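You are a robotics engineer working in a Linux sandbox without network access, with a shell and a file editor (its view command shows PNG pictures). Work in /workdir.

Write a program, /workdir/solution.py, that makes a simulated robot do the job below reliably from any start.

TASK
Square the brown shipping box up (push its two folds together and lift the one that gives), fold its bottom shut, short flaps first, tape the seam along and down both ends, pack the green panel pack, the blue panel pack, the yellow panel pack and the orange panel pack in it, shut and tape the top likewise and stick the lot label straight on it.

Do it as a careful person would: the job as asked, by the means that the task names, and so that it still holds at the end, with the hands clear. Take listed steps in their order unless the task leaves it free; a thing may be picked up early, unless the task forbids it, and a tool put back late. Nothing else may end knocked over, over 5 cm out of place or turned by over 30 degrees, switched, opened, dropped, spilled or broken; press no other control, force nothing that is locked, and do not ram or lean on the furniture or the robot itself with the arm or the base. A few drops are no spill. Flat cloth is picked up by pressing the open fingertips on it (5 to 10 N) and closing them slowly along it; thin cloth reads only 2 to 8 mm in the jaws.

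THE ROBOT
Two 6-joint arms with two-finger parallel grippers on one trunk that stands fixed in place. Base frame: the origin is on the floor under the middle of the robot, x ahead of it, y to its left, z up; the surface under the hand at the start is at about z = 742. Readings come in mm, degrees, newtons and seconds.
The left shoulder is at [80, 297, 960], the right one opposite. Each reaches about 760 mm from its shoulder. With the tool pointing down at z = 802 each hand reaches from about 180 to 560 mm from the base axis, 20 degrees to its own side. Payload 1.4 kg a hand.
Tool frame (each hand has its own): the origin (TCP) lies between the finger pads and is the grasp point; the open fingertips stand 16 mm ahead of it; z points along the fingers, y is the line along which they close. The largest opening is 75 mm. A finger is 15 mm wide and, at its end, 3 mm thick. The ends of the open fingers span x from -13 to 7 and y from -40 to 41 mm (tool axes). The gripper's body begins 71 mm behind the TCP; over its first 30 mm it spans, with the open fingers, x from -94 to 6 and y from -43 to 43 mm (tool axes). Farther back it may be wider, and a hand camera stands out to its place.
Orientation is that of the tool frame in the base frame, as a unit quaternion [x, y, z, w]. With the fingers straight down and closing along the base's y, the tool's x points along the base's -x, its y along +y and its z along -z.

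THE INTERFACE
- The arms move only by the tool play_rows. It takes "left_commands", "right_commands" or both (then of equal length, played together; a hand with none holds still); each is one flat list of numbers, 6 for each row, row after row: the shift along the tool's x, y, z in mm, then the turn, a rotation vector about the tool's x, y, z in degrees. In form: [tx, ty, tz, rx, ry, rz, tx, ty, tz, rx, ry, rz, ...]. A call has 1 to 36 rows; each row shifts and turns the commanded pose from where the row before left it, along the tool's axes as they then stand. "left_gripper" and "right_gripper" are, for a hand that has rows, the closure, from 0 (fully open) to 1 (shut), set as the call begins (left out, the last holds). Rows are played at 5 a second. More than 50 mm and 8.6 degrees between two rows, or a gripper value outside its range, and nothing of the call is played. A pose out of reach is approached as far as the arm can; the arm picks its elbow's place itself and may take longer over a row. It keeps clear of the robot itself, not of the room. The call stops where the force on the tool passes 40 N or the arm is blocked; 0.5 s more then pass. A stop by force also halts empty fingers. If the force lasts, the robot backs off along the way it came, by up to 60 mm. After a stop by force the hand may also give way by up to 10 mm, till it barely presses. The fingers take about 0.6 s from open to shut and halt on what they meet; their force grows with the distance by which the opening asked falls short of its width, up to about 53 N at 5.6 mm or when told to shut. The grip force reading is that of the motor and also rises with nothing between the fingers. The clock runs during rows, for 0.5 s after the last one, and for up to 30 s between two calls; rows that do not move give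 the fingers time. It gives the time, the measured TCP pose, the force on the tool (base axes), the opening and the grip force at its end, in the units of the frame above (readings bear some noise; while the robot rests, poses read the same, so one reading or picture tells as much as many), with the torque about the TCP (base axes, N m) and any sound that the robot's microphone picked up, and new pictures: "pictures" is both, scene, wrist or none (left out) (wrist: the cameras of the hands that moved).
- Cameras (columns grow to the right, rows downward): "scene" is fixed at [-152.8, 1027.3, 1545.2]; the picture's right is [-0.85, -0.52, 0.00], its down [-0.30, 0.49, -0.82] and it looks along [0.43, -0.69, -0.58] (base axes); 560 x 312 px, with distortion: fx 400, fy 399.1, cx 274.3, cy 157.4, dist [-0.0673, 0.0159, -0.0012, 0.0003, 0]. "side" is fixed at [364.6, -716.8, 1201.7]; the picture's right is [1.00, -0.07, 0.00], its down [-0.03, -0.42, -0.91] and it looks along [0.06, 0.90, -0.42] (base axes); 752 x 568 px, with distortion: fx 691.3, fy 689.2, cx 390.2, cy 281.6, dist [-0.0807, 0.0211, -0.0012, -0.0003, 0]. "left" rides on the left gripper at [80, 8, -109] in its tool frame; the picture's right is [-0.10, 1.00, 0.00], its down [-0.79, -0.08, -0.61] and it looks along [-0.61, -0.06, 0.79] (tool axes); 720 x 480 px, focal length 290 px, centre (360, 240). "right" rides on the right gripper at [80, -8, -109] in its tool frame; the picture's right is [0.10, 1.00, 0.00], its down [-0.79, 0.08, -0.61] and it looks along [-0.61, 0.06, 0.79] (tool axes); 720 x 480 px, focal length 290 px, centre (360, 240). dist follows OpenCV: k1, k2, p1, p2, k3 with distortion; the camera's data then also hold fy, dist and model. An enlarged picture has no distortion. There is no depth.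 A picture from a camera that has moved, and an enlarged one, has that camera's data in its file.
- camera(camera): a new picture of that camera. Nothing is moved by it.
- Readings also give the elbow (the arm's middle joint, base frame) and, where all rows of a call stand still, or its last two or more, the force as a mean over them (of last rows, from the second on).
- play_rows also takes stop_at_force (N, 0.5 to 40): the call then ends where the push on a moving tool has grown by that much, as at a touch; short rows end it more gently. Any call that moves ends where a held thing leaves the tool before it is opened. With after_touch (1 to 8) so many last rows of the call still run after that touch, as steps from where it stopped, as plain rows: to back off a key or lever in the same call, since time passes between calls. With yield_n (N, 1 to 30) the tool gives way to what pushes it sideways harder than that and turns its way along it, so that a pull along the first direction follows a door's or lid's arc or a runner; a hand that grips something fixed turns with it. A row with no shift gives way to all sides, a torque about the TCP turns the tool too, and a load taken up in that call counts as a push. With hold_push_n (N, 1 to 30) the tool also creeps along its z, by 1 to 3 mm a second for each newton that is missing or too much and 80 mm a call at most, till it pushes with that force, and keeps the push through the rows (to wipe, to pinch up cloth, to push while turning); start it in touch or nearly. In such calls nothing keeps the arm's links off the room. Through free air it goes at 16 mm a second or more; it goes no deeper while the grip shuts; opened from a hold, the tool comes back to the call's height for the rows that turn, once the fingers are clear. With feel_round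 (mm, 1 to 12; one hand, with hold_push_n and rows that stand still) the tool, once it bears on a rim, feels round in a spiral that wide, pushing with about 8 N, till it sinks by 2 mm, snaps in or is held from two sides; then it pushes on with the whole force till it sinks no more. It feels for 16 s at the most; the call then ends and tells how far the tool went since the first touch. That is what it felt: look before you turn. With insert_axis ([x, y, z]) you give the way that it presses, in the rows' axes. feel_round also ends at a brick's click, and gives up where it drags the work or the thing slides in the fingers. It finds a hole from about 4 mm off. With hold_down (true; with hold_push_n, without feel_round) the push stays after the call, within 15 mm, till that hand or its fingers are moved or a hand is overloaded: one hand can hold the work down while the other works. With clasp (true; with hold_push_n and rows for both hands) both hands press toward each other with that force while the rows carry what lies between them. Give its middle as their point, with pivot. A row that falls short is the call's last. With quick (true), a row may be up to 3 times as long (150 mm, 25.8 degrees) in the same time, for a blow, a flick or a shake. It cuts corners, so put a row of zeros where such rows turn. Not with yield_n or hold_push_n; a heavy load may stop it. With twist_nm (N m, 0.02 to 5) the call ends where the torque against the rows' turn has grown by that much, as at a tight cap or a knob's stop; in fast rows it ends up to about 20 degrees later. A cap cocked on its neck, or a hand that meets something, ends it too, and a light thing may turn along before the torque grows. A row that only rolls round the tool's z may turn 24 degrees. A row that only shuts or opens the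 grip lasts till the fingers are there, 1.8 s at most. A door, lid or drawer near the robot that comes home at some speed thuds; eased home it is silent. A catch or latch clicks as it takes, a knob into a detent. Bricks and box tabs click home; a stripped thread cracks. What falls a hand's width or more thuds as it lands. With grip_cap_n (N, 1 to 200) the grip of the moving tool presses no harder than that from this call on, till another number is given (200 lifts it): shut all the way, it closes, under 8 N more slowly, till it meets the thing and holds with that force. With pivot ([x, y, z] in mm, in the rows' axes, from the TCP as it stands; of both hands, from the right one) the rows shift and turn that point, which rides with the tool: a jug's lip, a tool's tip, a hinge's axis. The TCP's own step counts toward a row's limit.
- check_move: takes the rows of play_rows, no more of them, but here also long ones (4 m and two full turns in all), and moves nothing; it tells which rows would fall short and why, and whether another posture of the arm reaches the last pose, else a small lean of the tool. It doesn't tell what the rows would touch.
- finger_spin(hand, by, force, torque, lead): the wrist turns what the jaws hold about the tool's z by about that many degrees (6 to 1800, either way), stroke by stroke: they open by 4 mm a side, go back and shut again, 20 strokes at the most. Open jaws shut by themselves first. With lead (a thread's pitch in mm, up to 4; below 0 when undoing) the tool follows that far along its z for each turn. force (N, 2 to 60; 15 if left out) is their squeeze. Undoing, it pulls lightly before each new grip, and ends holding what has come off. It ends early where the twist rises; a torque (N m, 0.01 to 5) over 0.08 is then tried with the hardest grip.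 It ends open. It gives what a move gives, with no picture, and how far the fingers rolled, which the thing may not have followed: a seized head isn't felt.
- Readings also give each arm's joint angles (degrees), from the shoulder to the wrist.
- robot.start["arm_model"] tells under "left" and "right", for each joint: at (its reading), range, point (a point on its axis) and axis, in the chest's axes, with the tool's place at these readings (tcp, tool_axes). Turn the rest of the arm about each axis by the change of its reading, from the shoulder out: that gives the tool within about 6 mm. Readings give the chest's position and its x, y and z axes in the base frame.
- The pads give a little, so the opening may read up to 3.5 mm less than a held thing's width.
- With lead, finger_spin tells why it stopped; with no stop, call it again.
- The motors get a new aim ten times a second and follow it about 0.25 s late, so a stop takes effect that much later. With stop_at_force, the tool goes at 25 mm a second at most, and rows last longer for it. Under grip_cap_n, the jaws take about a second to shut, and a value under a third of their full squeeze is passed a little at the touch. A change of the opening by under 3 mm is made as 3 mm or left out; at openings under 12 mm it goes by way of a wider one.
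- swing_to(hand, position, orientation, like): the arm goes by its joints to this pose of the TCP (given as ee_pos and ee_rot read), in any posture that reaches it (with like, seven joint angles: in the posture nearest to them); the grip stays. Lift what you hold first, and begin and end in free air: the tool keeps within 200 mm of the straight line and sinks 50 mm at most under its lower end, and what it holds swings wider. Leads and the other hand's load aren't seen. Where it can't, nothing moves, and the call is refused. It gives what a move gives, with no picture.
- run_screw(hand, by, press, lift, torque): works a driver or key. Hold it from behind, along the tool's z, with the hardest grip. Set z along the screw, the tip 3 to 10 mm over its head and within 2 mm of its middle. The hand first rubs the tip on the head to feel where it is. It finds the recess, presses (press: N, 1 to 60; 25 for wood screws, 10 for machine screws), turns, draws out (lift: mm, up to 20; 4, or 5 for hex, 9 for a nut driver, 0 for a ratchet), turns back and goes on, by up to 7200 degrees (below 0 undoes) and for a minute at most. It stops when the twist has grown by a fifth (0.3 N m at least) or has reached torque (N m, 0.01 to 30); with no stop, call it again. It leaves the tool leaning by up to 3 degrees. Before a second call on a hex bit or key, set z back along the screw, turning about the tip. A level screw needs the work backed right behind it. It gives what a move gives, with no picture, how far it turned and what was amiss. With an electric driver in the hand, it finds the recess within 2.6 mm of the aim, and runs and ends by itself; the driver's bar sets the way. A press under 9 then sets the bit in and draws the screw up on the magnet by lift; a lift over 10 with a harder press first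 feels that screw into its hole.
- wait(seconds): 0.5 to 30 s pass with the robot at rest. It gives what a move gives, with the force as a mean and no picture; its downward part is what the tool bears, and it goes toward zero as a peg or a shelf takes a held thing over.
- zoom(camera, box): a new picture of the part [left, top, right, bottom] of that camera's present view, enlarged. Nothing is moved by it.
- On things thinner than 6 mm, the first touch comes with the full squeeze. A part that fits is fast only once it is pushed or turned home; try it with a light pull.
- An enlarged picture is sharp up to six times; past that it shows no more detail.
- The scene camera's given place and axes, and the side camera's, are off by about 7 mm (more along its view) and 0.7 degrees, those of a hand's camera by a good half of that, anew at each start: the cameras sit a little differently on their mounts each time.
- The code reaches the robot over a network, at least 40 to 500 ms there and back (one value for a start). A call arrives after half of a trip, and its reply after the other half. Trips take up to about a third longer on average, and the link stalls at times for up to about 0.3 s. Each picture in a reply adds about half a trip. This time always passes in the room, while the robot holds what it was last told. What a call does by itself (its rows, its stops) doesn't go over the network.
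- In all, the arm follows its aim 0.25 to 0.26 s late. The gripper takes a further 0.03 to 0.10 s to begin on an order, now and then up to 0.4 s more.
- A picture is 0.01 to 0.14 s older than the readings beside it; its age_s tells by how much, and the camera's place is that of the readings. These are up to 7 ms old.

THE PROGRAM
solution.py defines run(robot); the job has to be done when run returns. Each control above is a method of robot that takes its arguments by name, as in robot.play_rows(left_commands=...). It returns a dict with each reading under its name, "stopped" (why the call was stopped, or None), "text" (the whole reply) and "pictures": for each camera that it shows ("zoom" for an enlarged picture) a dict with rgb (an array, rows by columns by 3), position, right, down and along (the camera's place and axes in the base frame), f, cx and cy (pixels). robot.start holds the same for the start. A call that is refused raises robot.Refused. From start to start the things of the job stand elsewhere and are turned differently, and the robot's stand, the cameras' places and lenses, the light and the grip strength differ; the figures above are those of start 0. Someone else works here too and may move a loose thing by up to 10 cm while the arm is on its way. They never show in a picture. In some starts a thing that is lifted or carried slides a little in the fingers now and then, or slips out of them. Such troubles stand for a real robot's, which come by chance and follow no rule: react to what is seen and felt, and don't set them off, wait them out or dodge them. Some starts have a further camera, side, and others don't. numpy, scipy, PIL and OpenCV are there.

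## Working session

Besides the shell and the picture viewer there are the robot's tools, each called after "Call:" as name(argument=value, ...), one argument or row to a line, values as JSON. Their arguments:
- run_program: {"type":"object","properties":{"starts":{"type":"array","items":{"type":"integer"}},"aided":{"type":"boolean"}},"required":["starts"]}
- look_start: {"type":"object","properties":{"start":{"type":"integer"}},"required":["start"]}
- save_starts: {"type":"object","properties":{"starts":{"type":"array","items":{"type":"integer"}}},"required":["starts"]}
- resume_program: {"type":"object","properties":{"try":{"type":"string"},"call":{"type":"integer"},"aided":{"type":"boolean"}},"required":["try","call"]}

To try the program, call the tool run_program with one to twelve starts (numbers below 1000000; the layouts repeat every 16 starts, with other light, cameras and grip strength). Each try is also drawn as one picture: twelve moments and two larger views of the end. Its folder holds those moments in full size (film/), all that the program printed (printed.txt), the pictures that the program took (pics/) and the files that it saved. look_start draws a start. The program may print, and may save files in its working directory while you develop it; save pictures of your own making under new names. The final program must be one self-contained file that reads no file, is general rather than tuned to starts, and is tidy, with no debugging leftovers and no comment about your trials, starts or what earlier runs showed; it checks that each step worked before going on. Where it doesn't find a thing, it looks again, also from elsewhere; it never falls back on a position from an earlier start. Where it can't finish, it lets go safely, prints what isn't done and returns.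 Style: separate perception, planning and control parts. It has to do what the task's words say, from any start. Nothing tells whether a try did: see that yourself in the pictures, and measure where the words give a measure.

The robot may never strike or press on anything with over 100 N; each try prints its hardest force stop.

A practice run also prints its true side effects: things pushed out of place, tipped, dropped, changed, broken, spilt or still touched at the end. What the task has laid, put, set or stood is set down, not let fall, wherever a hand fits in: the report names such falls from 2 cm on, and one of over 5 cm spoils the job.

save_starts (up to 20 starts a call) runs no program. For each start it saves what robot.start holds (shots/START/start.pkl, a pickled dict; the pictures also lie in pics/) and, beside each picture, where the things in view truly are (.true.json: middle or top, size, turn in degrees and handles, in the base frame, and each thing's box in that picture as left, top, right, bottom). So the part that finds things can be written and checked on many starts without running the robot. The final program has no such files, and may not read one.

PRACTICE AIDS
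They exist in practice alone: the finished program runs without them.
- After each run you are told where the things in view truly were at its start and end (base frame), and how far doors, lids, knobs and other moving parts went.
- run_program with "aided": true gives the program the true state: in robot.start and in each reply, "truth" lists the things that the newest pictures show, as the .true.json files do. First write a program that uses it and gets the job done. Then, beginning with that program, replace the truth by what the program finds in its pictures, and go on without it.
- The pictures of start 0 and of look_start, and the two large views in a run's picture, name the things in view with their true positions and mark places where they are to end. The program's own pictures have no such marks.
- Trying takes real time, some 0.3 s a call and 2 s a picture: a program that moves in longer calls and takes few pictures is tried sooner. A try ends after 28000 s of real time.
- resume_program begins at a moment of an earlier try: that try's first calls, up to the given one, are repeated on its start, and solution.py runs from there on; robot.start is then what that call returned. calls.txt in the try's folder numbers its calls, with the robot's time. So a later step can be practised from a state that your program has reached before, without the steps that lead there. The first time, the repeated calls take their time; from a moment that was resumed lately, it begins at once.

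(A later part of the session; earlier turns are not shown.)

```bash
cd /workdir && cat src/80_worker.py src/70_control.py
```

```text
# ======================================================================================
# Control: looking, picking up and setting down
# ======================================================================================

ATTEMPTS = 6


class Worker:
    """The robot's basic skills."""

    def __init__(self, robot):
        self.rig, self.scene = Rig(robot), Scene()
        self.plan = Planner(self.rig.arms, self.scene)

    def persist(self, action, *arguments):
        """Does something, backing off and starting anew after each setback."""
        for attempt in range(ATTEMPTS):
            try:
                if attempt:
                    self.recover()
                return action(*arguments)
            except Setback as setback:
                if attempt == ATTEMPTS - 1:
                    raise
                print('Trying again: %s.' % setback)

    def recover(self):
        """Takes the hands off whatever they touch, and sets a pack or the gun back where it was taken from."""
        rig, paths = self.rig, {}
        for hand in HANDS:
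            tool = rig.tool(hand)
            ways = [tool.moved(EZ * up - tool.R[:, 2] * back) for up, back in ((15, 35), (35, 10), (0, 35), (0, 15), (0, 0))]
            motions = [Motion(hand, [way], rig.opening(hand), rig.loads[hand]) for way in ways]
            paths[hand] = [tool] + self.plan.choose(motions, self.plan.space(spheres=rig.spheres(OTHER[hand])))[0].steps
        rig.follow(paths, step=10)
        for hand, load in rig.loads.items():
            if load and load.thing.name in MOVABLE:
                if rig.opening(hand) < 12:
                    rig.loads[hand] = None
                else:
                    self.set_down(hand, load.thing.source)

    def go(self, hand, goal, opening=None, then=()):
        """Takes a hand to a pose; the other hand first makes way for that and for the waypoints that follow."""
        rig, other = self.rig, OTHER[hand]
        there = self.plan.swept([Motion(hand, [goal, *then], WIDEST, rig.loads[hand])])
        pressing = rig.last[other] and rig.last[other].push.any()
        if not pressing and not rig.loads[other] and apart(there, rig.spheres(other)) < (30 if then else 5):
            rig.travel(other, self.rest_pose(other), self.scene.blocks())
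        rig.travel(hand, goal, self.scene.blocks(), opening)

    def rest_pose(self, hand):
        return self.rig.arms[hand].pose_at(vec(*SURVEY_POSTURES[0]))

    def perform(self, motions, step=10):
        """Brings both hands to the box and leads them through their motions together."""
        for motion in motions:
            self.go(motion.hand, motion.steps[0], motion.opening)
        self.confirm_box()
        self.rig.follow({motion.hand: motion.steps[1:] for motion in motions}, step=step)

    # ---- looking

    def look_around(self, aside=0):
        """Views of the whole table from both hands."""
        rig, views = self.rig, []
        for posture in np.array(SURVEY_POSTURES, float) - (aside, 0, 0, 0, 0, aside):
            for hand in HANDS:
                pose = rig.arms[hand].forward(posture)
                space = self.plan.space(spheres=rig.spheres(OTHER[hand]))
                if not rig.loads[hand] and self.plan.rate(Motion(hand, [pose], WIDEST), space=space) > -30 \
                        and space.clearance(rig.body(hand, WIDEST), posture) > 10:
                    rig.travel(hand, rig.arms[hand].pose_at(posture), self.scene.blocks(), WIDEST)
                    views += rig.look(hand)
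        return views

    def note(self, name, views):
        """Updates a thing's place from these views; gives the thing if they show it."""
        found = recognise(self.scene[name], views, self.scene) if views else None
        if not found:
            return None
        thing, sighting = found
        thing.joints = sighting.joints
        return self.scene.put(thing, at_height(sighting.pose, thing.z))

    def find(self, name, views=()):
        """Finds a thing in these views, or else by looking around from several places."""
        thing = self.note(name, views) or self.note(name, self.look_around()) or self.note(name, self.look_around(25))
        if not thing:
            raise Setback('the %s is not to be seen' % title(name))
        return thing

    def face(self, hand, point, bearing, *standoff):
        """Points a hand's camera at a place."""
        space = self.plan.space(spheres=self.rig.spheres(OTHER[hand]))
        self.go(hand, self.plan.viewpoint(hand, point, bearing, space, *standoff), WIDEST)

    def watch_box(self, bearings=(-60, 60)):
        """Views of the box from each free hand."""
        middle = self.scene['box'].blocks()[0].pose.p
        hands = [hand for hand in HANDS if not self.rig.loads[hand]]
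        for hand in hands:
            self.face(hand, middle, bearings[HANDS.index(hand)])
        return self.rig.look(*hands)

    def see_box(self, form=None, pose=None):
        """Looks at the box, which is expected to have this form and pose."""
        self.scene.put(form or self.scene['box'], pose or self.scene['box'].pose)
        return self.find('box', self.watch_box())

    def confirm_box(self):
        """A last look from where the hands are, to make sure that the box and the things round it are where they expect them."""
        box, views = self.scene['box'], self.rig.look(*HANDS)
        sighting = fit_shape(Shape(box.shape.layers, box.joints, box.shape.spreads), views, box.pose, tolerance=7)
        if sighting.share < .5 or sighting.sound() and moved_much(box.pose, sighting.pose, 18, 8):
            self.note('box', views)
            raise Setback('the box has moved')
        if self.keep_track(views):
            raise Setback('something has been moved')

    def keep_track(self, views):
        """Notes the packs and the gun where these views show them shifted; tells whether any is."""
        things = [thing for name, thing in self.scene.items() if name in MOVABLE and thing.pose]
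        places = [(thing, moved_to(thing, views, self.scene)) for thing in things]
        return any([self.scene.put(thing, place) for thing, place in places if place])

    # ---- picking up and setting down

    def locate(self, name):
        return self.scene[name] if self.scene[name].pose else self.find(name)

    def take(self, hand, name, choose_grip):
        """Grips a thing where a last look from above finds it, and lifts it."""
        rig, thing, (opening, force) = self.rig, self.locate(name), HANDLING[name]
        for _ in range(ATTEMPTS):
            grip, expected = choose_grip(thing), thing.pose
            above = self.plan.hover(hand, expected @ grip, (75, 55))
            self.go(hand, above, opening)
            views = rig.look(hand)
            thing = self.find(name, views)
            if not self.keep_track(views) and not moved_much(expected, thing.pose) and not moved_much(above, rig.target(hand)):
                break
        else:
            raise Setback('the %s does not stay put' % title(name))
        tool = thing.pose @ grip
        self.plan.missed.append(tool)
        rig.move(hand, withdrawn(tool, 38), step=12, openings={hand: self.plan.opening(hand, thing, tool)})
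        rig.settle(hand)
        rig.shift(hand, tool.p - withdrawn(tool, 38).p, step=9)
        rig.settle(hand, goal=tool)
        rig.grip(hand, 0, 5, grip_cap_n=force)
        if abs(rig.opening(hand) - thing.size[1]) > 8 or rig.tool(hand).gap(tool)[0] > 10:
            rig.grip(hand, opening, grip_cap_n=200)
            rig.move(hand, above)
            raise Setback('the grip on the %s missed' % title(name))
        self.plan.missed.pop()
        rig.loads[hand], thing.source, thing.pose = Load(thing, grip), thing.pose, None
        self.check_load(hand)
        rig.move(hand, withdrawn(tool, 55), step=9)

    def check_load(self, hand):
        """Notes how the held thing lies between the fingers; tells whether it is seen to sit properly."""
        rig, load = self.rig, self.rig.loads[hand]
        grip = seen_grip(load.thing, load.grip, *rig.look(hand))
        rig.loads[hand] = Load(load.thing, grip or load.grip)
        return bool(grip)

    def release(self, hand, opening):
        self.rig.last[hand], self.rig.loads[hand] = Step(self.rig.target(hand)), None
        self.rig.shift(hand, 0 * EZ)
        self.rig.grip(hand, opening, grip_cap_n=200)

    def set_down(self, hand, place):
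        """Sets the held thing down on the table, and sees that it lies there."""
        rig, thing = self.rig, self.rig.loads[hand].thing
        self.go(hand, self.plan.hover(hand, place @ rig.loads[hand].grip, (55,) if thing.name in PACK_COLOURS else (110, 80, 55)))
        self.check_load(hand)
        tool = place @ rig.loads[hand].grip
        rig.move(hand, tool.moved(EZ * 40), tool.moved(EZ * 8), step=10)
        rig.move(hand, tool.moved(-EZ), step=4)
        self.release(hand, HANDLING[thing.name][0])
        self.scene.put(thing, place)
        rig.move(hand, withdrawn(tool, 55), step=15)
        return self.find(thing.name, rig.look(hand))


# ======================================================================================
# Control: moving the hands
# ======================================================================================

ROWS_PER_CALL = 36


class Rig:
    """Moves the hands by their true poses and keeps the latest readings."""

    def __init__(self, robot):
        self.robot, self.reading = robot, robot.start
        self.arms = {hand: Arm(hand) for hand in HANDS}
        self.aim = {hand: self.read_pose(hand) for hand in HANDS}
        self.last = dict.fromkeys(HANDS)
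        self.loads = dict.fromkeys(HANDS)
        self.unsure = dict.fromkeys(HANDS, False)

    def read_pose(self, hand):
        return Pose(self.reading[hand + '_ee_pos'], Rotation.from_quat(self.reading[hand + '_ee_rot']).as_matrix())

    def angles(self, hand):
        return np.array(self.reading[hand + '_joint angles'])[[0, 1, 3, 4, 5, 6]]

    def asked(self, hand):
        return self.arms[hand].inverse(self.aim[hand])[0]

    def opening(self, hand):
        return self.reading[hand + '_width']

    def torques(self, hand):
        """Outside torques on the joints, from how far the motors trail their command."""
        return np.clip((self.angles(hand) - self.asked(hand)) / JOINT_GIVE, -3, 3)

    def tool(self, hand):
        """Where the tool truly is."""
        return self.arms[hand].correction(self.angles(hand), self.torques(hand)) @ self.read_pose(hand)

    def weight(self, hand):
        return Step(None).forces(self.loads[hand])

    def target(self, hand):
        """The true pose that the present command stands for."""
        return self.last[hand].pose if self.last[hand] else self.arms[hand].pose_at(self.asked(hand), self.weight(hand))

    def angles_for(self, hand, goal):
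        step = as_step(goal)
        return self.arms[hand].angles_for(step.pose, step.forces(self.loads[hand]))

    def look(self, *hands):
        """New pictures from these hands' cameras, once they have come to rest."""
        self.play({hand: [self.aim[hand]] for hand in hands}, pictures='wrist')
        return [View(self.reading['pictures'][hand], self.arms[hand], self.angles(hand), self.opening(hand), self.torques(hand),
                     Body(self.arms[OTHER[hand]], self.opening(OTHER[hand])).spheres(self.angles(OTHER[hand]))) for hand in hands]

    def call(self, control, **arguments):
        try:
            self.reading = getattr(self.robot, control)(**arguments)
        except self.robot.Refused as refusal:
            self.last = dict.fromkeys(HANDS)
            raise Setback('a move was refused (%s)' % refusal) from refusal

    def play(self, commands, openings=None, **options):
        """Plays commanded poses, one a row."""
        count = max(map(len, commands.values()))
        commands = {hand: poses + poses[-1:] * (count - len(poses)) for hand, poses in commands.items()}
        for first in range(0, count, ROWS_PER_CALL):
            parts = {hand: [self.aim[hand]] + poses[first:first + ROWS_PER_CALL] for hand, poses in commands.items()}
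            arguments = {hand + '_gripper': 1 - float(mm) / WIDEST for hand, mm in (openings or {}).items() if mm is not None}
            for hand, poses in parts.items():
                steps = [a.inv() @ b for a, b in zip(poses, poses[1:])]
                arguments[hand + '_commands'] = [float(x) for step in steps for x in (*step.p, *to_rotvec(step.R))]
            self.call('play_rows', **arguments, **options)
            self.aim.update({hand: poses[-1] for hand, poses in parts.items()})
            stopped = self.reading['stopped']
            if stopped or 'hand out of reach' in self.reading['text']:
                for hand, poses in parts.items():
                    self.doubt_aim(hand, stopped and self.aim_after_stop(hand, poses))
                    if re.search(hand + ' hand.*left the tool', stopped or ''):
                        self.loads[hand] = None
                raise Setback('a move was ' + (stopped or 'out of reach').split(';')[0])

    def doubt_aim(self, hand, likely=None):
        """Takes the command to be this pose, or else the one that would hold the free arm where it is."""
        arm, q = self.arms[hand], self.angles(hand)
        self.aim[hand] = likely or arm.forward(q - JOINT_GIVE * arm.torques(q, self.weight(hand)))
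        self.last[hand], self.unsure[hand] = None, True

    def aim_after_stop(self, hand, poses):
        """A touch leaves the command on the rows' line, as far along as the tool got; other stops leave it at the tool."""
        if 'now the measured one' in self.reading['stopped']:
            return self.read_pose(hand)
        named = re.search(r'row (\d+)', self.reading['stopped'])
        last = min(int(named.group(1)), len(poses) - 1) if named else len(poses) - 1
        first = max(last - 3, 0) if named else 0
        line = [poses[i].blend(poses[i + 1], part) for i in range(first, last) for part in np.linspace(0, 1, 11)]
        now = self.read_pose(hand)
        return min(line[::-1] or poses[:1], key=lambda pose: np.hypot(*(pose.gap(now) * vec(1, 3))))

    def resync(self, hand):
        """In free air: makes the robot's commanded pose the known one again."""
        aim, self.unsure[hand] = self.aim[hand], False
        self.call('swing_to', hand=hand, position=aim.p.tolist(), orientation=Rotation.from_matrix(aim.R).as_quat().tolist(),
                  like=list(self.reading[hand + '_joint angles']))

    def follow(self, paths, openings=None, step=30, spin=6, rest=0, **options):
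        """Leads the hands through their waypoints together, `step` mm and `spin` degrees a row at most."""
        at = {hand: self.last[hand] or Step(self.target(hand)) for hand in paths}
        drift = {hand: self.asked(hand) - self.angles_for(hand, at[hand])[0] for hand in paths}
        commands = {hand: [] for hand in paths}
        for i in range(max(map(len, paths.values()))):
            to = {hand: as_step(path[min(i, len(path) - 1)]) for hand, path in paths.items()}
            count = 1
            for hand in paths:
                now, then = (commands[hand] or [self.aim[hand]])[-1], self.arms[hand].forward(self.angles_for(hand, to[hand])[0])
                count = max(count, int(np.ceil(np.max(now.gap(then) / vec(step, spin)))))
            for hand in paths:
                for part in np.arange(1, count + 1) / count:
                    q = self.angles_for(hand, at[hand].blend(to[hand], part))[0] + drift[hand] * (1 - part) * (i == 0)
                    commands[hand].append(self.arms[hand].command(q))
            at = to
        self.last.update(at)
        self.play({hand: poses + poses[-1:] * rest for hand, poses in commands.items()}, openings, **options)

    def move(self, hand, *waypoints, **options):
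        self.follow({hand: waypoints}, **options)

    def shift(self, hand, by, **options):
        self.move(hand, self.target(hand).moved(by), **options)

    def grip(self, hand, opening, rows=3, **options):
        self.play({hand: [self.aim[hand]] * rows}, {hand: opening}, **options)

    def overshoot(self, hand):
        """How far the pressing point of the tool lies beyond its intended place, along its push."""
        step = self.last[hand]
        return (self.tool(hand) @ step.at - step.pose @ step.at) @ unit(step.push)

    def sweep(self, routes, openings=None, pace=1.0):
        """Leads the arms by their joints through lists of joint angles."""
        commands = {}
        for hand, route in routes.items():
            if self.unsure[hand]:
                self.resync(hand)
            arm = self.arms[hand]
            commands[hand], at, self.last[hand] = [], self.asked(hand), None
            for q in route:
                probe = [arm.command(at + (q - at) * part) for part in np.linspace(0, 1, 21)]
                count = int(np.ceil(max(1, 20 * np.max([a.gap(b) / vec(42, 8) / pace for a, b in zip(probe, probe[1:])]))))
                commands[hand] += [arm.command(at + (q - at) * (k + 1) / count) for k in range(count)]
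                commands[hand] += commands[hand][-1:] * (q is not route[-1])
                at = q
        self.play(commands, openings)

    def body(self, hand, opening=None):
        return Body(self.arms[hand], self.opening(hand) if opening is None else opening, self.loads[hand] and self.loads[hand].spheres)

    def spheres(self, hand):
        return self.body(hand).spheres(self.angles(hand))

    def travel(self, hand, goal, blocks, opening=None):
        """Takes a hand through free air to a pose, clear of the blocks and of the other arm."""
        arm, pose, space = self.arms[hand], as_step(goal).pose, Space(blocks, self.spheres(OTHER[hand]))
        ends = arm.angles_for(self.target(hand))[0], arm.angles_for(pose)[0]
        before = self.opening(hand)
        after = before if opening is None else opening
        tight = abs(after - before) > 8 and min(space.clearance(self.body(hand, max(before, after)), q) for q in ends) < 12
        if tight and after < before:
            self.grip(hand, after, 2)
        route = find_route(self.body(hand, min(before, after) if tight else max(before, after)), space, *ends)
        route = [q - JOINT_GIVE * arm.torques(q, self.weight(hand)) for q in route[:-1]] + [self.angles_for(hand, pose)[0]]
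        self.sweep({hand: route}, None if tight else {hand: opening}, .7 if self.loads[hand] else 1)
        if self.tool(hand).gap(pose)[0] > 25:
            self.doubt_aim(hand)
            raise Setback('something holds the %s arm back' % hand)
        if tight and after > before:
            self.grip(hand, after, 2)

    def settle(self, hand, tolerance=1.0, goal=None):
        """Nudges a resting hand until it is truly where it was sent."""
        goal = goal or self.target(hand)
        for _ in range(2):
            tool, target = self.tool(hand), self.target(hand)
            if not tolerance < np.max(tool.gap(goal) / vec(1, .7)) < 10:
                break
            self.move(hand, Pose(target.p + goal.p - tool.p, goal.R @ tool.R.T @ target.R))
```

```bash
cd /workdir && cat src/55_strokes.py
```

```text
# ======================================================================================
# Planning: where the fingers go for each piece of work
# ======================================================================================

FINGERTIP, TIP_FRONT, TIP_MIDDLE, TIP_BACK = vec(0, 0, 16), vec(5, 0, 16), vec(-3, 0, 16), vec(-8, 0, 16)
TAPING_YAW = -48.0
CLASP_FORCE = 6.0
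HOOK_OPENING, LABEL_OPENING, FLAP_OPENING = 32.0, 34.0, {'left': 30.0, 'right': 0.0}
WORK_GRIP = Pose((45, 0, 0), turn(EZ, 180) @ DOWN)      # the tool in the gun's frame
CARRY_GRIPS = [Pose((15, 0, 0), turn(EY, -tilt) @ DOWN) for tilt in (0, 12, 25)]
UPRIGHT, ANY_TILT = (0,), (0, 12, -12, 25, -25, 40, -40)
TAB_DEPTH = 43.0
PACK_SLOTS = ((-3, 30, 0), (-3, -30, 0), (-16, 30, 1), (-16, -30, 1))       # x, y and layer in the box


class Step:
    """A true tool pose, with the force that a point of the tool is to exert there."""

    def __init__(self, pose, push=(0, 0, 0), at=FINGERTIP):
        self.pose, self.push, self.at = pose, np.array(push, float), np.array(at, float)

    def blend(self, other, part):
        at = other.at if not self.push.any() else self.at if not other.push.any() else self.at + (other.at - self.at) * part
        return Step(self.pose.blend(other.pose, part), self.push + (other.push - self.push) * part, at)

    def moved(self, shift):
        return Step(self.pose.moved(shift), self.push, self.at)

    def forces(self, load=None):
        """The outside forces on the tool, each as (point in the tool frame, force)."""
        return [(self.at, -self.push)] * bool(self.push.any()) + ([(load.centre, -EZ * load.thing.weight)] if load else [])


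def as_step(goal):
    return goal if isinstance(goal, Step) else Step(goal)


class Load:
    """A thing in a hand; `grip` is the tool's pose in the thing's frame."""

    def __init__(self, thing, grip):
        self.thing, self.grip = thing, grip
        self.centre, self.spheres = grip.inv() @ thing.centre, placed_spheres(grip.inv(), thing.spheres)


def lean(toward, angle, x):
    """The tool pointing down, its tip leaning by this angle toward a level direction."""
    return axes(-EZ * cosd(angle) + unit(toward) * sind(angle), x)


def tip_step(frame, point, R, at=FINGERTIP, push=(0, 0, 0)):
    """A point of the tool at a place, with an attitude and a push, all given in a thing's frame."""
    return Step(frame @ Pose(np.asarray(point, float) - R @ at, R), frame.R @ push, at)


def touch(point, normal, R, force=0, away=0, drag=(0, 0, 0)):
    """The shut fingertips pressing on a surface along its inward normal, or standing off from it."""
    lead = (cuboid((16, 5, 0)) @ (normal @ R)).max()
    return tip_step(Pose(), point - normal * (away + lead), R, TIP_MIDDLE, normal * force + drag)


def attitudes(toward, leans=(50, 35, 20), sways=(0, 20, -20, 35, -35, 50, -50)):
    """Attitudes of a tool that points down and leans toward a level direction."""
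    return [axes(-EZ + toward * np.tan(np.radians(a)) + np.cross(EZ, toward) * np.tan(np.radians(b)), turn(EZ, spin) @ -toward)
            for a in leans for b in sways for spin in (0, 45, -45, 90, -90, 135, -135, 180)]


def dragging_path(flat, goal, hand, force=8):
    """One hand's part in drawing the flat box over the table, with a fingertip on top that is steep enough to take it along."""
    def at(part, force=0, away=0, drag=(0, 0, 0)):
        spot = flat.blend(goal, part) @ point
        return touch(spot, -EZ, lean(outward(hand, spot), 12, -outward(hand, spot)), force, away, drag)
    point = (-50, -25, 9) if hand == 'left' else (170, -25, 11)
    way = goal @ point - flat @ point
    drag = way / (np.linalg.norm(way) + 10) * force * .45
    return [at(0, 0, 40), at(0), at(0, force)] + [at(part, force, 0, drag) for part in (0, .5, 1)] + [at(1, force), at(1), at(1, 0, 40)]


def fold_stop(flat, force=0, away=0, height=1.5, slant=30, down=0):
    """The left fingertip behind the left fold."""
    return tip_step(flat, (-LONG_WALL / 2 - 3 - away, 0, height), lean(EX, slant, -EY), TIP_MIDDLE, (force, 0, -down))


def fold_lift(flat, angle, push=(0, 0, 0), radius=SHORT_WALL + 3):
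    """The right fingertip at the right fold, whose end wall is raised by this angle."""
    point = (LONG_WALL / 2 + radius * cosd(angle), 0, BOARD + radius * sind(angle))
    return tip_step(flat, point, lean(-EX, 20 + min(angle, 90) / 4.5, -EY), TIP_MIDDLE, push)


def fold_pinch(flat, angle, force, away=0):
    """Both fingertips pushing the folds toward each other."""
    return {'left': fold_stop(flat, force, away, down=1), 'right': fold_lift(flat, angle, -EX * force, SHORT_WALL + 3 + away)}


def fold_hook(flat, angle, push=(0, 0, 0), away=0):
    """The right fingers astride the right fold: one fingertip on the upper wall, the other finger round the fold."""
    slant = 25 + min(angle, 90) / 9
    depth = HOOK_OPENING * sind(slant)
    x = LONG_WALL / 2 + SHORT_WALL * cosd(angle) + 2 - (depth - 4) * np.tan(np.radians(min(slant, 90 - angle)))
    point = vec(x - HOOK_OPENING / 2 * cosd(slant) + away, 0, 2 * BOARD + SHORT_WALL * sind(angle) - depth / 2)
    return tip_step(flat, point, lean(-EX, slant, -EY), TIP_MIDDLE, push)


def fold_raising(flat, angle, right=fold_hook, extra=0):
    """Both hands squeezing the sleeve along its diagonal, so that it opens to this angle without tipping."""
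    part, push = np.clip((angle - 30) / 40, 0, 1), turn(EY, -angle) @ (-6.5, 0, 3)
    return {'left': fold_stop(flat, extra - 1 - push[0], 3 * part, 1.5 + 6 * part, 30 + 15 * part), 'right': right(flat, angle, push)}


def together(stations):
    return {hand: [station[hand] for station in stations] for hand in HANDS}


def squaring_strokes(flat, shift, start=15):
    """Both hands' ways that raise the parted right fold, shift the sleeve and bend it past square."""
    shifted, halfway = flat @ Pose(EX * shift), max(start, 80)
    slant = np.interp(start, (30, 70), (30, 45))
    return {
        'ready': {'left': [fold_stop(flat, 0, 12, z, slant) for z in (30, 2)],
                  'right': [fold_hook(flat, start, away=10).moved(EZ * z) for z in (30, 1)]},
        'hook': {'left': [fold_stop(flat, 2, 0, 2, slant, 1)], 'right': [fold_hook(flat, start, -2 * EX)]},
        'raise': together([fold_raising(flat, a) for a in np.linspace(min(start + 8, halfway), halfway, 11)]),
        'shift': together([fold_raising(at, halfway, extra=2.5 * (shift > 0)) for at in (flat, shifted)]),
        'pass': {'left': [fold_raising(shifted, min(a, 95))['left'] for a in range(90, 106, 5)],
                 'right': [fold_raising(shifted, a)['right'] for a in range(90, 106, 5)] + [fold_hook(shifted, 108, (-.5, 0, -9))]},
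        'leave': {'left': [fold_stop(shifted, 0, 25, 15, 45), fold_stop(shifted @ Pose(-EY * 30), 0, 130, 130, 45)]},
        'bend': {'right': [fold_hook(shifted, a, (0, 0, -8)) for a in range(111, 136, 4)] + [fold_hook(shifted, 137, (-1, 0, -12))]},
        'ease': {'right': [fold_hook(shifted, a, away=(135 - a) / 6).moved(EZ * (135 - a) / 6) for a in range(135, 89, -5)]
                          + [fold_hook(shifted, 90, away=15).moved(EZ * 40)]}}


def pitched(angle):
    """The direction across a box that lies this far from straight up, toward its far side."""
    return EY * sind(angle) + EZ * cosd(angle)


def end_clasp(frame, hand, pitch, force=0, away=0):
    """Both open fingertips on an end wall, the lower one a little ahead; the frame lies midway between the end walls."""
    inward = SIDE[hand] * EX
    R = axes(inward * cosd(14) + pitched(pitch) * sind(14) + pitched(pitch - 90) * sind(1.5), pitched(pitch))
    return tip_step(frame, -inward * (HALF_LENGTH + away), R, TIP_BACK, inward * force)


def end_pin(frame, hand, pitch, spin, force=0, away=0):
    """The shut fingertips on an end wall, nearly square to it, so that they hold it by friction."""
    inward = SIDE[hand] * EX
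    R = axes(inward * cosd(15) + pitched(pitch) * sind(15), pitched(spin))
    return touch(frame @ (-inward * HALF_LENGTH), frame.R @ inward, frame.R @ R, force, away)


def clasped(at, stations, force=CLASP_FORCE):
    """A hand's way in to an end wall, pressing on it through the stations, and out again."""
    first, last = stations[0], stations[-1]
    return ([at(*first, 0, 20), at(*first, 0, 4), at(*first, force / 3, 0)] + [at(*station, force, 0) for station in stations]
            + [at(*last, force / 3, 0), at(*last, 0, 4), at(*last, 0, 20)])


def rolling_path(tube, spot, hand, pitch):
    """One hand's part in tipping the lying sleeve away from the robot, onto its top flaps at the work spot."""
    def at(angle, lift, force, away):
        middle = at_height(tube.blend(spot, angle / 90), MAT_Z + (HALF_SLEEVE - 1) * sind(angle) + HALF_WIDTH * cosd(angle) + lift)
        return end_clasp(middle @ Pose(26 * pitched(angle - 38)), hand, pitch + angle, force, away)
    return clasped(at, [(0, 0)] + [(angle, 15) for angle in range(0, 91, 15)] + [(90, 5), (90, 1)])


def flipping_path(box, spot, hand, first_pitch, last_pitch, spin):
    """One hand's part in turning the upturned box over about its long axis, onto the work spot."""
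    def at(angle, z, force, away):
        pitch = first_pitch + (last_pitch - first_pitch) * angle / 180
        return end_pin(at_height(box.blend(spot, angle / 180), MAT_Z + z), hand, pitch, spin + .97 * angle, force, away)
    return clasped(at, [(0, 95), (0, 118)] + [(angle, 152) for angle in range(24, 145, 24)] + [(180, 110), (180, 92), (180, 85)], 11)


def shoving_path(box, spot, hand, pitch, spin):
    """One hand's part in sliding the standing box over the table."""
    def at(part, force, away):
        return end_pin(at_height(box.blend(spot, part), min(box.p[2] - 17, MAT_Z + 95)), hand, pitch, spin, force, away)
    return clasped(at, [(0,), (.5,), (1,)], 8)


def aligning_path(tube, goal, hand, pitch):
    """One hand's part in carrying the lying sleeve by its end walls, just clear of the table."""
    def at(part, lift, force, away):
        return end_clasp(at_height(tube.blend(goal, part), MAT_Z + 95 + lift), hand, pitch, force, away)
    return clasped(at, [(0, 0), (0, 12), (.5, 12), (1, 12), (1, 0)])


def short_flap(box, hand, angle, radius=45, force=0, tilt=None, aside=0):
    """A fingertip on the short flap at its own end of the box, which is folded in by this angle."""
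    inward = SIDE[hand] * EX
    normal = inward * cosd(angle) - EZ * sind(angle)
    tilt = np.interp(angle, (0, 90, 130, 165), (55, 35, 22, 10)) if tilt is None else tilt
    point = -inward * SHORT_HINGE + (0, aside, -4) + radius * (EZ * cosd(angle) + inward * sind(angle)) - 2 * normal
    return tip_step(box, point, lean(inward, tilt, -inward), TIP_FRONT, force * normal)


def long_flap(box, hand, angle, force=0, radius=None, aside=9):
    """The right fingertips on the near long flap or one left finger pad on the far one, which is folded in by this angle."""
    along, inward, opening = SIDE[hand] * EX, -SIDE[hand] * EY, FLAP_OPENING[hand]
    normal = inward * cosd(angle) - EZ * sind(angle)
    radius = radius or np.interp(angle, (40, 90), (67, 61) if opening else (54, 48))
    tilt = np.interp(radius, (67, 90), (42, 58)) if opening else 62
    point = -inward * LONG_HINGE - along * aside + radius * (EZ * cosd(angle) + inward * sind(angle)) - normal * 3
    return tip_step(box, point, lean(along, tilt, -along), TIP_FRONT + EY * (opening / 2 or -3), force * normal)


def wall_push(box, hand, way, ends, R, force=0, away=0):
    """A fingertip beside a corner, on an end wall or a long wall, where it turns the box this way round."""
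    side = SIDE[hand]
    point, normal = ((-HALF_LENGTH, -55 * way, 0), EX) if ends else ((-80, HALF_WIDTH * way, 0), -way * EY)
    return touch(box @ (side * vec(*point) - EZ * 25), box.R @ normal * side, R, force, away)


def seam_hold(box, height=0, force=0):
    """The left fingertips astride the seam, holding both long flaps down."""
    return tip_step(box, (-60, 0, 2 + height), lean(EX, 30, -EX), FINGERTIP, -EZ * force)


def roller_step(box, grip, x, z, swing, push=(0, 0, 0)):
    """The gun nose down over the seam with its roller's axis here, the nose swung ahead by this angle."""
    nose, back = -EZ * cosd(swing) - EX * sind(swing), EX * cosd(swing) - EZ * sind(swing)
    return tip_step(box, (x, 0, z), axes(np.cross(nose, back), nose) @ grip.R, grip.inv() @ GUN_ROLLER, push)


def taping_strokes(box, grip):
    """The gun's way up the right end wall, along the seam, down the left end wall, through the cut and off."""
    at = partial(roller_step, box, grip)
    wall, right, left, down = HALF_LENGTH + 12, (-5.5, 0, 0), (5.2, 0, 0), (0, 0, -6.5)
    return {
        'ready': [at(wall + 25, -TAB_DEPTH, 10)],
        'up': [at(wall, -TAB_DEPTH, 10)] + [at(wall, -TAB_DEPTH, 10, right)] * 3 + [at(wall, -12, 10, right), at(wall, -12, 10)],
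        'over': [at(wall + 1, 12, 10), at(114, 23, 10), at(94, 19, 10)] + [at(94, 16, 10, down)] * 3 + [at(45, 16, 5, down)],
        'along': [at(0, 14, -5, down), at(-30, 14, -12, down), at(-60, 14, -20, down), at(-101, 14, -38, down), at(-101, 14, -38)],
        'down': [at(-118, 16, -44), at(-wall - 3, 6, -48), at(-wall, -12, -48)] + [at(-wall, -12, -48, left)] * 3
                + [at(-wall, -TAB_DEPTH, -48, left)] * 2,
        'cut': [at(-wall, -TAB_DEPTH, -36, (4, 0, 0))] * 2 + [at(-wall, -TAB_DEPTH, -36), at(-wall - 25, 5 - TAB_DEPTH, -36)],
        'off': [at(-wall - 25, 50, -36)]}


def pack_grips(thing, hand, tilts):
    """Ways to hold a pack across its width, as tool poses in its frame; a tilt takes the fingers farther out or in."""
    out = outward(hand, thing.pose.p) @ thing.pose.R
    slopes = dict.fromkeys(tuple(np.clip(out * np.tan(np.radians(tilt)), (-1, -aside, 0), (1, aside, 0)))
                           for aside in (.2, .4) for tilt in tilts)
    return [Pose((way * 4, 0, -4), axes(slope - EZ, way * EX)) for slope in slopes for way in (1, -1)]


def upended(thing):
    return thing.size[2] > thing.size[0]


def nudging_path(thing, way, distance, R):
    """The shut fingertips' way down behind a pack and along one of its axes: low, so that it slides, or high to lay it flat."""
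    depth = 20 if upended(thing) else thing.size[2] - 14
    point, normal = thing.pose @ (-way * thing.size / 2 - EZ * depth), thing.pose.R @ way
    start, end = touch(point, normal, R, 0, 7), touch(point + normal * distance, normal, R, 0, 7)
    return [start.moved(EZ * 45), start, touch(point + normal * distance, normal, R, .7), end, end.moved(EZ * 45)]


def withdrawn(tool, height):
    """A tool pose raised in the plane of its fingers, so that they keep off what lies between them."""
    return tool.moved(height * (EZ - tool.R[:, 1] * tool.R[2, 1]))


def packing_path(box, hand, load, slot, tilt, apex):
    """The tool's way in between the upright flaps and down till the pack stands in its slot, leaning to an apex over the box's middle."""
    def holding(R, x, y, z):
        corners = (load.grip.inv() @ cuboid(*load.thing.bulk[0])) @ (box.R @ R).T
        return at_height(Pose(box @ (x, y, 0) - corners.mean(0), box.R @ R), z - corners[:, 2].min())
    (x, y, floor), inward, rim = slot, SIDE[hand] * EX, box.p[2]
    entering, upright = lean(inward + EY * .6, tilt, -inward), axes((x, y, -apex), -inward)
    return [holding(entering, x / 2, y * .7, rim + FLAP + 8), holding(Pose(R=upright).blend(Pose(R=entering), .25).R, x, y * .9, rim - 20),
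            holding(upright, x, y, max(rim - 55, floor + 10)), holding(upright, x, y, floor + 8), holding(upright, x, y, floor - 3)]


def label_grip(bearing, way, tilt=0):
    """The tool in the label's frame, pinching its free end from this bearing."""
    toward = level(90 - bearing)
    z = toward * cosd(tilt) - EZ * sind(tilt)
    return Pose(LABEL_PINCH - EX * .4 * bearing - z * 8, axes(z, way * np.cross(EZ, toward)))


def backed(tool, distance, up=0):
    """A tool pose drawn back on the level."""
    return tool.moved(EZ * up - unit(tool.R[:, 2] * (1, 1, 0)) * distance)


def peeling_path(label, grip):
    """The tool's way to the label's free end, and off the feeder with it."""
    pinch = label @ grip
    return [backed(pinch, 30), pinch] + [pinch.moved(label.R @ way) for way in ((0, -15, 20), (0, -25, 45), (0, -25, 75))]


def label_lowering(place, pitch):
    """The pitched label's poses as its far edge comes down on its place and its pinched end follows on an arc."""
    edge, reach = LABEL_SIZE[1] / 2, LABEL_SIZE[1] / 2 - LABEL_PINCH[1]
    return [place @ Pose((0, edge - reach * cosd(angle), reach * sind(angle) + above), turn(EX, -pitch)) @ Pose(-LABEL_PINCH)
            for angle, above in [(pitch + 5, 15)] + [(angle, 0) for angle in np.linspace(pitch + 5, 3.5, 4)]]


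def label_leaving(tool):
    """The tool's way out from under the laid label's end."""
    return [backed(tool, 15), backed(tool, 38), backed(tool, 48, 36)]


def label_dab(place, R, y):
    """The right fingertips pressing once on the label's middle line."""
    return [touch(place @ (0, y, 0), -EZ, R, *press) for press in ((0, 20), (0, 0), (7, 0), (7, 0), (0, 0), (0, 12))]
```

```bash
cd /workdir && cat src/65_planner.py
```

```text
# ======================================================================================
# Planning: choosing places, grips and attitudes
# ======================================================================================

AMPLE = 20.0        # a rating, in mm to spare, that needs no bettering
GUN_LIFT = 145.0
PACK_OPENING, GUN_OPENING = 58.0, 60.0
HANDLING = {'tape gun': (GUN_OPENING, 200), **dict.fromkeys(PACK_COLOURS, (PACK_OPENING, 12))}     # opening and grip force


class Motion:
    """One hand's waypoints, with its opening and what it holds."""

    def __init__(self, hand, steps, opening=0, load=None):
        self.hand, self.steps, self.opening, self.load = hand, [as_step(step) for step in steps], opening, load


def best(options, rating, enough=AMPLE):
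    """The first option that rates well enough, else the best, and its rating; `rating(option, floor)` may give up at the floor."""
    choice, top = None, -np.inf
    for option in options:
        score = rating(option, top)
        if score > top:
            choice, top = option, score
        if top >= enough:
            break
    return choice, top


def need(choice, score, what, least=-3):
    if score < least:
        raise Setback('there is no room or reach to ' + what)
    return choice


def moved_much(before, after, distance=10, angle=6):
    return (before.gap(after) > vec(distance, angle)).any()


def facing_robot(x, y):
    """The box's pose at a place, turned so that both hands can clasp its ends."""
    return flat_pose((x, y, MAT_Z), -90 + y / 7)


def footprint(pose, size, centre=(0, 0, 0)):
    """Low spheres that cover a rectangle on the table."""
    xs, ys = (np.linspace(-1, 1, int(length / 28) + 1) * (length / 2 - 16) for length in size[:2])
    return np.array([(*(pose @ (centre[0] + x, centre[1] + y, 0))[:2], TABLE_Z + 30, 24) for x in xs for y in ys])


class Planner:
    """Chooses among the ways to do a piece of work by their reach and clearance."""

    def __init__(self, arms, scene):
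        self.arms, self.scene = arms, scene
        self.missed = []        # the tool poses of grips that have failed

    def space(self, *without, spheres=None):
        return Space(self.scene.blocks(*without), spheres)

    def spheres(self, motion, step):
        arm = self.arms[motion.hand]
        return Body(arm, motion.opening, motion.load and motion.load.spheres).spheres(arm.angles_for(step.pose)[0])

    def swept(self, motions):
        return np.vstack([self.spheres(motion, step) for motion in motions for step in motion.steps])

    def rate(self, motion, floor=-np.inf, space=None, touched=None):
        """What a motion has to spare in reach and clearance; near the fingertips it may come close to what it touches."""
        score = AMPLE
        for step in motion.steps:
            score = min(score, 3 * self.arms[motion.hand].angles_for(step.pose, step.forces(motion.load))[1])
            if score <= floor:
                return score
        for step, surface in zip(motion.steps, touched or itertools.repeat(None)) if space else ():
            spheres = self.spheres(motion, step)
            gaps = space.arm_gaps(spheres)
            if surface:
                from_tip = np.linalg.norm(spheres[:, :3] - step.pose @ step.at, axis=1)
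                gaps = np.minimum(gaps, surface.gaps(spheres) + np.maximum(0, 25 - .3 * from_tip))
            score = min(score, gaps.min())
            if score <= floor:
                break
        return score

    def choose(self, motions, space, touched=None):
        return best(motions, partial(self.rate, space=space, touched=touched))

    def over_table(self, *without):
        """The obstacles for a hand that works right down at the table top."""
        return Space(self.scene.blocks(*without)[1:])

    def in_the_way(self, spheres):
        low = spheres[spheres[:, 2] - spheres[:, 3] < GUN_Z + 45]
        return [name for name in MOVABLE
                if name in self.scene and self.scene[name].pose and Space(self.scene[name].blocks()).gaps(low).min() < 5]

    # ---- looking

    def viewpoint(self, hand, point, bearing, space, distance=340, steepness=48):
        """A tool pose whose camera sees a point in the free part of its picture, looking about along this bearing."""
        def pose(turned, tilted, nearer, roll):
            ray = level(bearing + turned) * cosd(steepness + tilted) - EZ * sind(steepness + tilted)
            R = axes(ray, level(bearing + turned + 90)) @ turn(EZ, roll) @ turn(EX, -20)
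            return Pose(point - ray * distance * (1 - nearer / 100), R) @ self.arms[hand].mount().inv()
        changes = sorted(itertools.product((0, 20, -20, 40, -40, 65, -65), (0, -10, 10, -20), (0, 15), (0, 30, -30, 60, -60)),
                         key=lambda change: np.abs(change) @ (1, 2, 1.5, .6))
        motion = need(*self.choose((Motion(hand, [pose(*change)], WIDEST) for change in changes), space), 'look at the work', 5)
        return motion.steps[0].pose

    # ---- the box

    def roll(self, tube, spot, hand, space, first=0):
        pitches = sorted(range(94, 131, 3), key=lambda pitch: abs(pitch - 113))
        return self.choose((Motion(hand, rolling_path(tube, spot, hand, pitch)[first:], WIDEST) for pitch in pitches), space)

    def flip(self, box, spot, hand, space):
        options = itertools.product((150, 130, 175, 110), (180, 200, 160, 220, 140), (92, 105, 118, 80))
        return self.choose((Motion(hand, flipping_path(box, spot, hand, *option)) for option in options), space)

    def shove(self, box, spot, hand, space):
        options = itertools.product((180, 150, 210), (92, 270, 110, 250))
        return self.choose((Motion(hand, shoving_path(box, spot, hand, *option)) for option in options), space)

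    def align(self, tube, goal, hand, space):
        return self.choose((Motion(hand, aligning_path(tube, goal, hand, pitch), WIDEST) for pitch in (140, 125, 155, 170)), space)

    def spin(self, box, goal, hand, space, ends=False):
        way = np.sign(wrap(goal.yaw - box.yaw))
        stations = [box.blend(at_height(goal, box.p[2]), part) for part in (0, 0, 0, .25, .5, .75, 1, 1, 1)]
        presses = [(0, 22), (0, 0)] + [(1, 0)] * 5 + [(0, 0), (0, 22)]
        normal = unit(wall_push(stations[4], hand, way, ends, DOWN, 1).push)
        motions = (Motion(hand, [wall_push(at, hand, way, ends, R, *press) for at, press in zip(stations, presses)])
                   for R in attitudes(normal, (45, 30, 10), (0, 25, -25, 45, -45)))
        return self.choose(motions, space, [Space(standing_box(box.p[2], 90, 90).blocks(at)) for at in stations])

    def both(self, way, start, goal, *without, **options):
        """Both hands' motions in moving the box, and their joint rating."""
        motions, scores = zip(*(way(start, goal, hand, self.space('box', *without), **options) for hand in HANDS))
        return list(motions), min(scores)

    def work_at(self, spot):
        """The main motions of all the work on the standing box at this spot."""
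        motions = self.both(self.flip, spot, spot, *MOVABLE)[0] + self.both(self.roll, spot, spot, *MOVABLE, first=8)[0]
        for rim in (UPTURNED_RIM, UPRIGHT_RIM):
            box, turned = at_height(spot, rim), flat_pose(at_height(spot, rim).p, TAPING_YAW)
            motions += [Motion(hand, [short_flap(box, hand, -30, 55), short_flap(box, hand, 160, 45, 4.5), long_flap(box, hand, -10, 0, 95),
                                      long_flap(box, hand, -10), long_flap(box, hand, 20, 9), long_flap(box, hand, 90, 7)]) for hand in HANDS]
            steps = [stroke[-1] for stroke in taping_strokes(turned, WORK_GRIP).values()]
            motions.append(Motion('right', steps, 22, Load(self.scene['tape gun'], WORK_GRIP)))
        load = Load(pack('blue'), Pose((-4, 0, -4), DOWN))
        slots = [(x, y, MAT_Z + 7 + 40 * layer) for x, y, layer in PACK_SLOTS]
        return motions + [self.packing(box, HANDS[k // 2], load, slot)[0] for k, slot in enumerate(slots)]

    def work_spot(self):
        """Where the box is to stand for all the work on it, and the room that this work takes, as spheres."""
        space, plans = self.space('box', *MOVABLE), []
        for x, y in itertools.product((395, 380, 410, 425), (-20, 0, -40, 20, -55)):
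            spot = facing_robot(x, y)
            motions = self.work_at(spot)
            room = np.vstack([self.swept(motions), (x, y, TABLE_Z + 30, np.hypot(HALF_LENGTH, HALF_WIDTH) + 15)])
            score = min(self.scene.inset([spot.p]) - 80, *(self.rate(motion, space=space) for motion in motions))
            plans.append((score - 1.5 * len(self.in_the_way(room)), spot, room))
        score, spot, room = max(plans, key=lambda plan: plan[0])
        return need(spot, score, 'work on the box', -15), room

    def squaring(self, flat, goal, shift, spot, floor=-np.inf):
        """The rating of squaring the box up after drawing it to a goal, and the room that this takes."""
        tube, strokes = goal @ Pose(EX * shift), squaring_strokes(goal, shift)
        motions = [Motion(hand, path[::-8], HOOK_OPENING * (hand == 'right')) for stroke in strokes.values() for hand, path in stroke.items()]
        motions += [Motion(hand, [fold_pinch(goal, 2, 0, 12)[hand], fold_pinch(goal, 30, 16)[hand]]) for hand in HANDS]
        motions += [Motion(hand, dragging_path(flat, goal, hand)[3:6:2]) for hand in HANDS if goal is not flat]
        space = self.over_table('box', *MOVABLE)
        lying = footprint(goal, *sleeve().bulk[0])
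        score = min(self.scene.inset(lying) + 25, AMPLE if goal is flat else space.gaps(lying).min() + 15)
        for motion in motions:
            score = min(score, self.rate(motion, floor, space)) if score > floor else score
        if score <= floor:
            return score, None
        rolls, rolling = self.both(self.roll, tube, spot, *MOVABLE)
        room = [self.swept(motions + rolls), footprint(tube, *sleeve(90).bulk[0])]
        if goal is not flat:
            passed = np.vstack([footprint(flat.blend(goal, part), *sleeve().bulk[0]) for part in (.35, .7, 1)])
            room.append(passed[Space(sleeve().blocks(flat.moved(EZ * 22))).gaps(passed) > -20])
        return min(score, rolling), np.vstack(room)

    def squaring_plan(self, flat, spot, may_drag):
        """Where to draw the flat box, how far to shift it as it opens, and the room needed."""
        options = [(flat, shift) for shift in (0, 30, 60, 90, 120)]
        for x, y, shift in itertools.product((400, 420, 440, 460), range(30, -151, -30), (0, 50, 100)) if may_drag else ():
            options.append((facing_robot(x, y) @ Pose(-EX * shift), shift))

        def cost(goal, shift):
            return abs(shift) / 60 + (0 if goal is flat else 3 + flat.gap(goal)[0] / 60)

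        def rating(option, floor):
            score, room = self.squaring(flat, *option, spot, floor + cost(*option)) if 12 - cost(*option) > floor else (floor, None)
            return floor if room is None else min(score, 12) - cost(*option) - 3 * len(self.in_the_way(room))
        (goal, shift), _ = best(sorted(options, key=lambda option: cost(*option)), rating)
        return goal, shift, self.squaring(flat, goal, shift, spot)[1]

    def rolling_start(self, tube, spot):
        """Where to shove the lying sleeve so that it can be stood up from there."""
        def rating(goal, floor):
            lying = footprint(goal, *sleeve(90).bulk[0])
            score = min(self.both(self.roll, goal, spot, *MOVABLE)[1], self.over_table('box', *MOVABLE).gaps(lying).min() + 15, 10)
            cost = tube.gap(goal)[0] / 25
            return min(score, self.both(self.align, tube, goal, *MOVABLE)[1]) - cost if score - cost > floor else floor
        return best((facing_robot(x, y) for x in (425, 400, 450) for y in range(30, -121, -30)), rating)[0]

    def steadying(self, box, load):
        """Where the left fingertips hold the box down beside the seam while the gun passes."""
        strokes = taping_strokes(box, load.grip)
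        passing = Motion('right', strokes['over'][-1:] + strokes['along'][:-1] + strokes['down'][1::5] + strokes['down'][2:3] + strokes['cut'][-1:], 22, load)
        spots = [box @ (x, 58, 1.5) for x in (-40, 0, 40)]
        motions = (Motion('left', [touch(spot - R[:, 2] * 22, -EZ, R, 0, 8), touch(spot, -EZ, R), touch(spot, -EZ, R, 18)])
                   for spot in spots for R in attitudes(-box.R[:, 1]) + attitudes(box.R[:, 0]))
        top = Space(standing_box(box.p[2], 90, 90).blocks(box))
        return self.choose(motions, self.space('box', spheres=self.swept([passing])), [top] * 3)

    # ---- loose things

    def gripping(self, thing, pose, hand, grip, floor=-np.inf):
        """The rating of a grip on a thing that lies at this pose."""
        tool, lift = pose @ grip, GUN_LIFT if grip is WORK_GRIP else 55
        return self.rate(Motion(hand, [tool, withdrawn(tool, lift)], HANDLING[thing.name][0]), floor, self.over_table(thing.name))

    def opening(self, hand, thing, tool):
        """How wide there is room to open the fingers round a thing."""
        space, least = self.over_table(thing.name), HANDLING[thing.name][0]
        return best((least + 14, least + 7, least), lambda mm, _: space.gaps(placed_spheres(tool, hand_spheres(mm))).min(), 6)[0]

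    def hover(self, hand, tool, heights):
        """A pose above this one, at the first of these heights that is well in reach."""
        return best((withdrawn(tool, height) for height in heights), lambda pose, _: self.rate(Motion(hand, [pose])))[0]

    def carry_grip(self, gun, *places):
        """The most upright grip that takes the gun from where it lies to these places."""
        def rating(grip, floor):
            return min(self.gripping(gun, pose, 'right', grip, floor) for pose in (gun.pose, *places))
        return need(*best(CARRY_GRIPS, rating, 10), 'grip the tape gun', -8)

    def pack_grip(self, thing, hand, tilts):
        """The best grip on a lying pack, among those that have not failed where it lies, and its rating."""
        grips = [grip for grip in pack_grips(thing, hand, tilts)
                 if not upended(thing) and all(moved_much(thing.pose @ grip, tool) for tool in self.missed)]
        rating = partial(self.gripping, thing, thing.pose, hand)
        grip, _ = best(grips, lambda grip, _: rating(grip) - 12 * np.linalg.norm(grip.R[:2, 2]))
        return grip, rating(grip) if grip else -np.inf

    def freeing(self, thing, hand):
        """A place near a hemmed-in or upended pack where it can be gripped, and the fingertips' motion that pushes it there."""
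        space = self.over_table(thing.name)

        def nudge(way, distance):
            goal = thing.pose @ Pose(way * distance)
            motions = (Motion(hand, nudging_path(thing, way, distance, R)) for R in attitudes(goal.R @ way, (5, 30), (0, 20, -20, 35, -35)))
            return goal, *self.choose(motions, space, [Space(thing.blocks(at)) for at in [thing.pose] * 2 + [goal] * 3])

        def rating(option, floor):
            way = [thing.pose @ Pose(np.multiply(*option) * part) for part in (.3, .65, 1)]
            passed = np.vstack([placed_spheres(pose, thing.spheres) for pose in way])
            score = min(self.scene.inset(passed) - 10, space.gaps(passed).min() + 10)
            grips = pack_grips(thing, hand, ANY_TILT) if score > floor else ()
            score = min(score, best(grips, partial(self.gripping, thing, way[-1], hand), 5)[1])
            return min(score, nudge(*option)[2] + 4) if score > floor else score
        options = ((way, distance) for distance in ((80,) if upended(thing) else (30, 60, 90, 130)) for way in (EY, -EY, EX, -EX))
        return nudge(*need(*best(options, rating, 5), 'push the %s clear' % title(thing.name), -5))[:2]

    def packing(self, box, hand, load, slot):
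        for apex in (215, 320, 600):
            motion, score = self.choose((Motion(hand, packing_path(box, hand, load, slot, tilt, apex), 46, load) for tilt in (15, 22, 30, 38)), None)
            if score > 3:
                break
        return motion, score

    def parking(self, thing, hand, grips, room, bearings):
        """The nearest place outside the room where a thing can lie, turned from the arm's line by one of these bearings."""
        for other in (self.scene[name] for name in MOVABLE if name in self.scene and name != thing.name):
            if other.pose:
                room = np.vstack([room, placed_spheres(other.pose, np.column_stack([cuboid((24, 56, 0)), [30] * 8]))])
        room = room[room[:, 2] - room[:, 3] < GUN_Z + 50]
        space, poses = Space(self.scene.blocks(thing.name)[1:], room), []
        for x, y, bearing in itertools.product(range(180, 620, 20), range(140, 760, 20), bearings):
            place = vec(x, y * SIDE[hand], thing.z)
            poses.append(flat_pose(place, heading(outward(hand, place)) + bearing))

        def rating(pose, floor):
            spheres = placed_spheres(pose, thing.spheres)
            score = self.scene.inset(spheres) - 10
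            score = min(score, space.gaps(spheres).min()) if score > floor else score
            for grip in grips:
                score = min(score, self.gripping(thing, pose, hand, grip, floor)) if score > floor else score
            return score
        poses.sort(key=lambda pose: vec(1, .5) @ thing.source.gap(pose))
        return need(*best(poses, rating), 'put the %s aside' % title(thing.name), 0)

    # ---- the label

    def label_place(self, box, grip):
        """Where on the box's top, lengthwise beside the seam, and at what pitch the left hand can lay the label."""
        top, others = Space(self.scene['box'].blocks()), self.space('box')

        def rating(option, floor):
            over, *_, laid = label_lowering(*option)
            ways = [laid @ flat_pose((0, 0, 0), yaw) @ grip for yaw in (-6, 6)] + [over @ grip] + label_leaving(laid @ grip)[1:]
            return self.rate(Motion('left', ways), floor, others, [top] * 3)
        return best(itertools.product([box @ flat_pose((0, y, 3), yaw) for y in (37, -37) for yaw in (-90, 90)], (24, 30, 36, 42)), rating, 11)

    def label_pinch(self, label, box):
        """The bearing, the way round and the tilt with which the left hand pinches the label's free end."""
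        space, feeder = self.space('lot label'), Space(label.blocks()[:1])

        def rating(option, floor):
            path = peeling_path(label.pose, label_grip(*option))
            score = self.rate(Motion('left', path, LABEL_OPENING), floor, space, [feeder] * len(path))
            return min(score, self.label_place(box, label_grip(*option[:2]))[1]) if score > floor else score
        options = itertools.product((0, 15, -15, 30, -30, 45, -45), (-1, 1), (18, 24, 30, 36))
        return best(sorted(options, key=lambda option: abs(option[0]) + 8 * option[1] + 2 * option[2]), rating, 11)

    def dabbing(self, place, left_arm):
        """The right hand's attitude for pressing the label on while the left hand still holds it."""
        top, space = Space(self.scene['box'].blocks()), self.space('box', spheres=left_arm)
        return best(attitudes(-place.R[:, 1], (20, 35, 50)), lambda R, floor: self.rate(Motion('right', label_dab(place, R, 25)[:3]), floor, space, [top] * 3))
```

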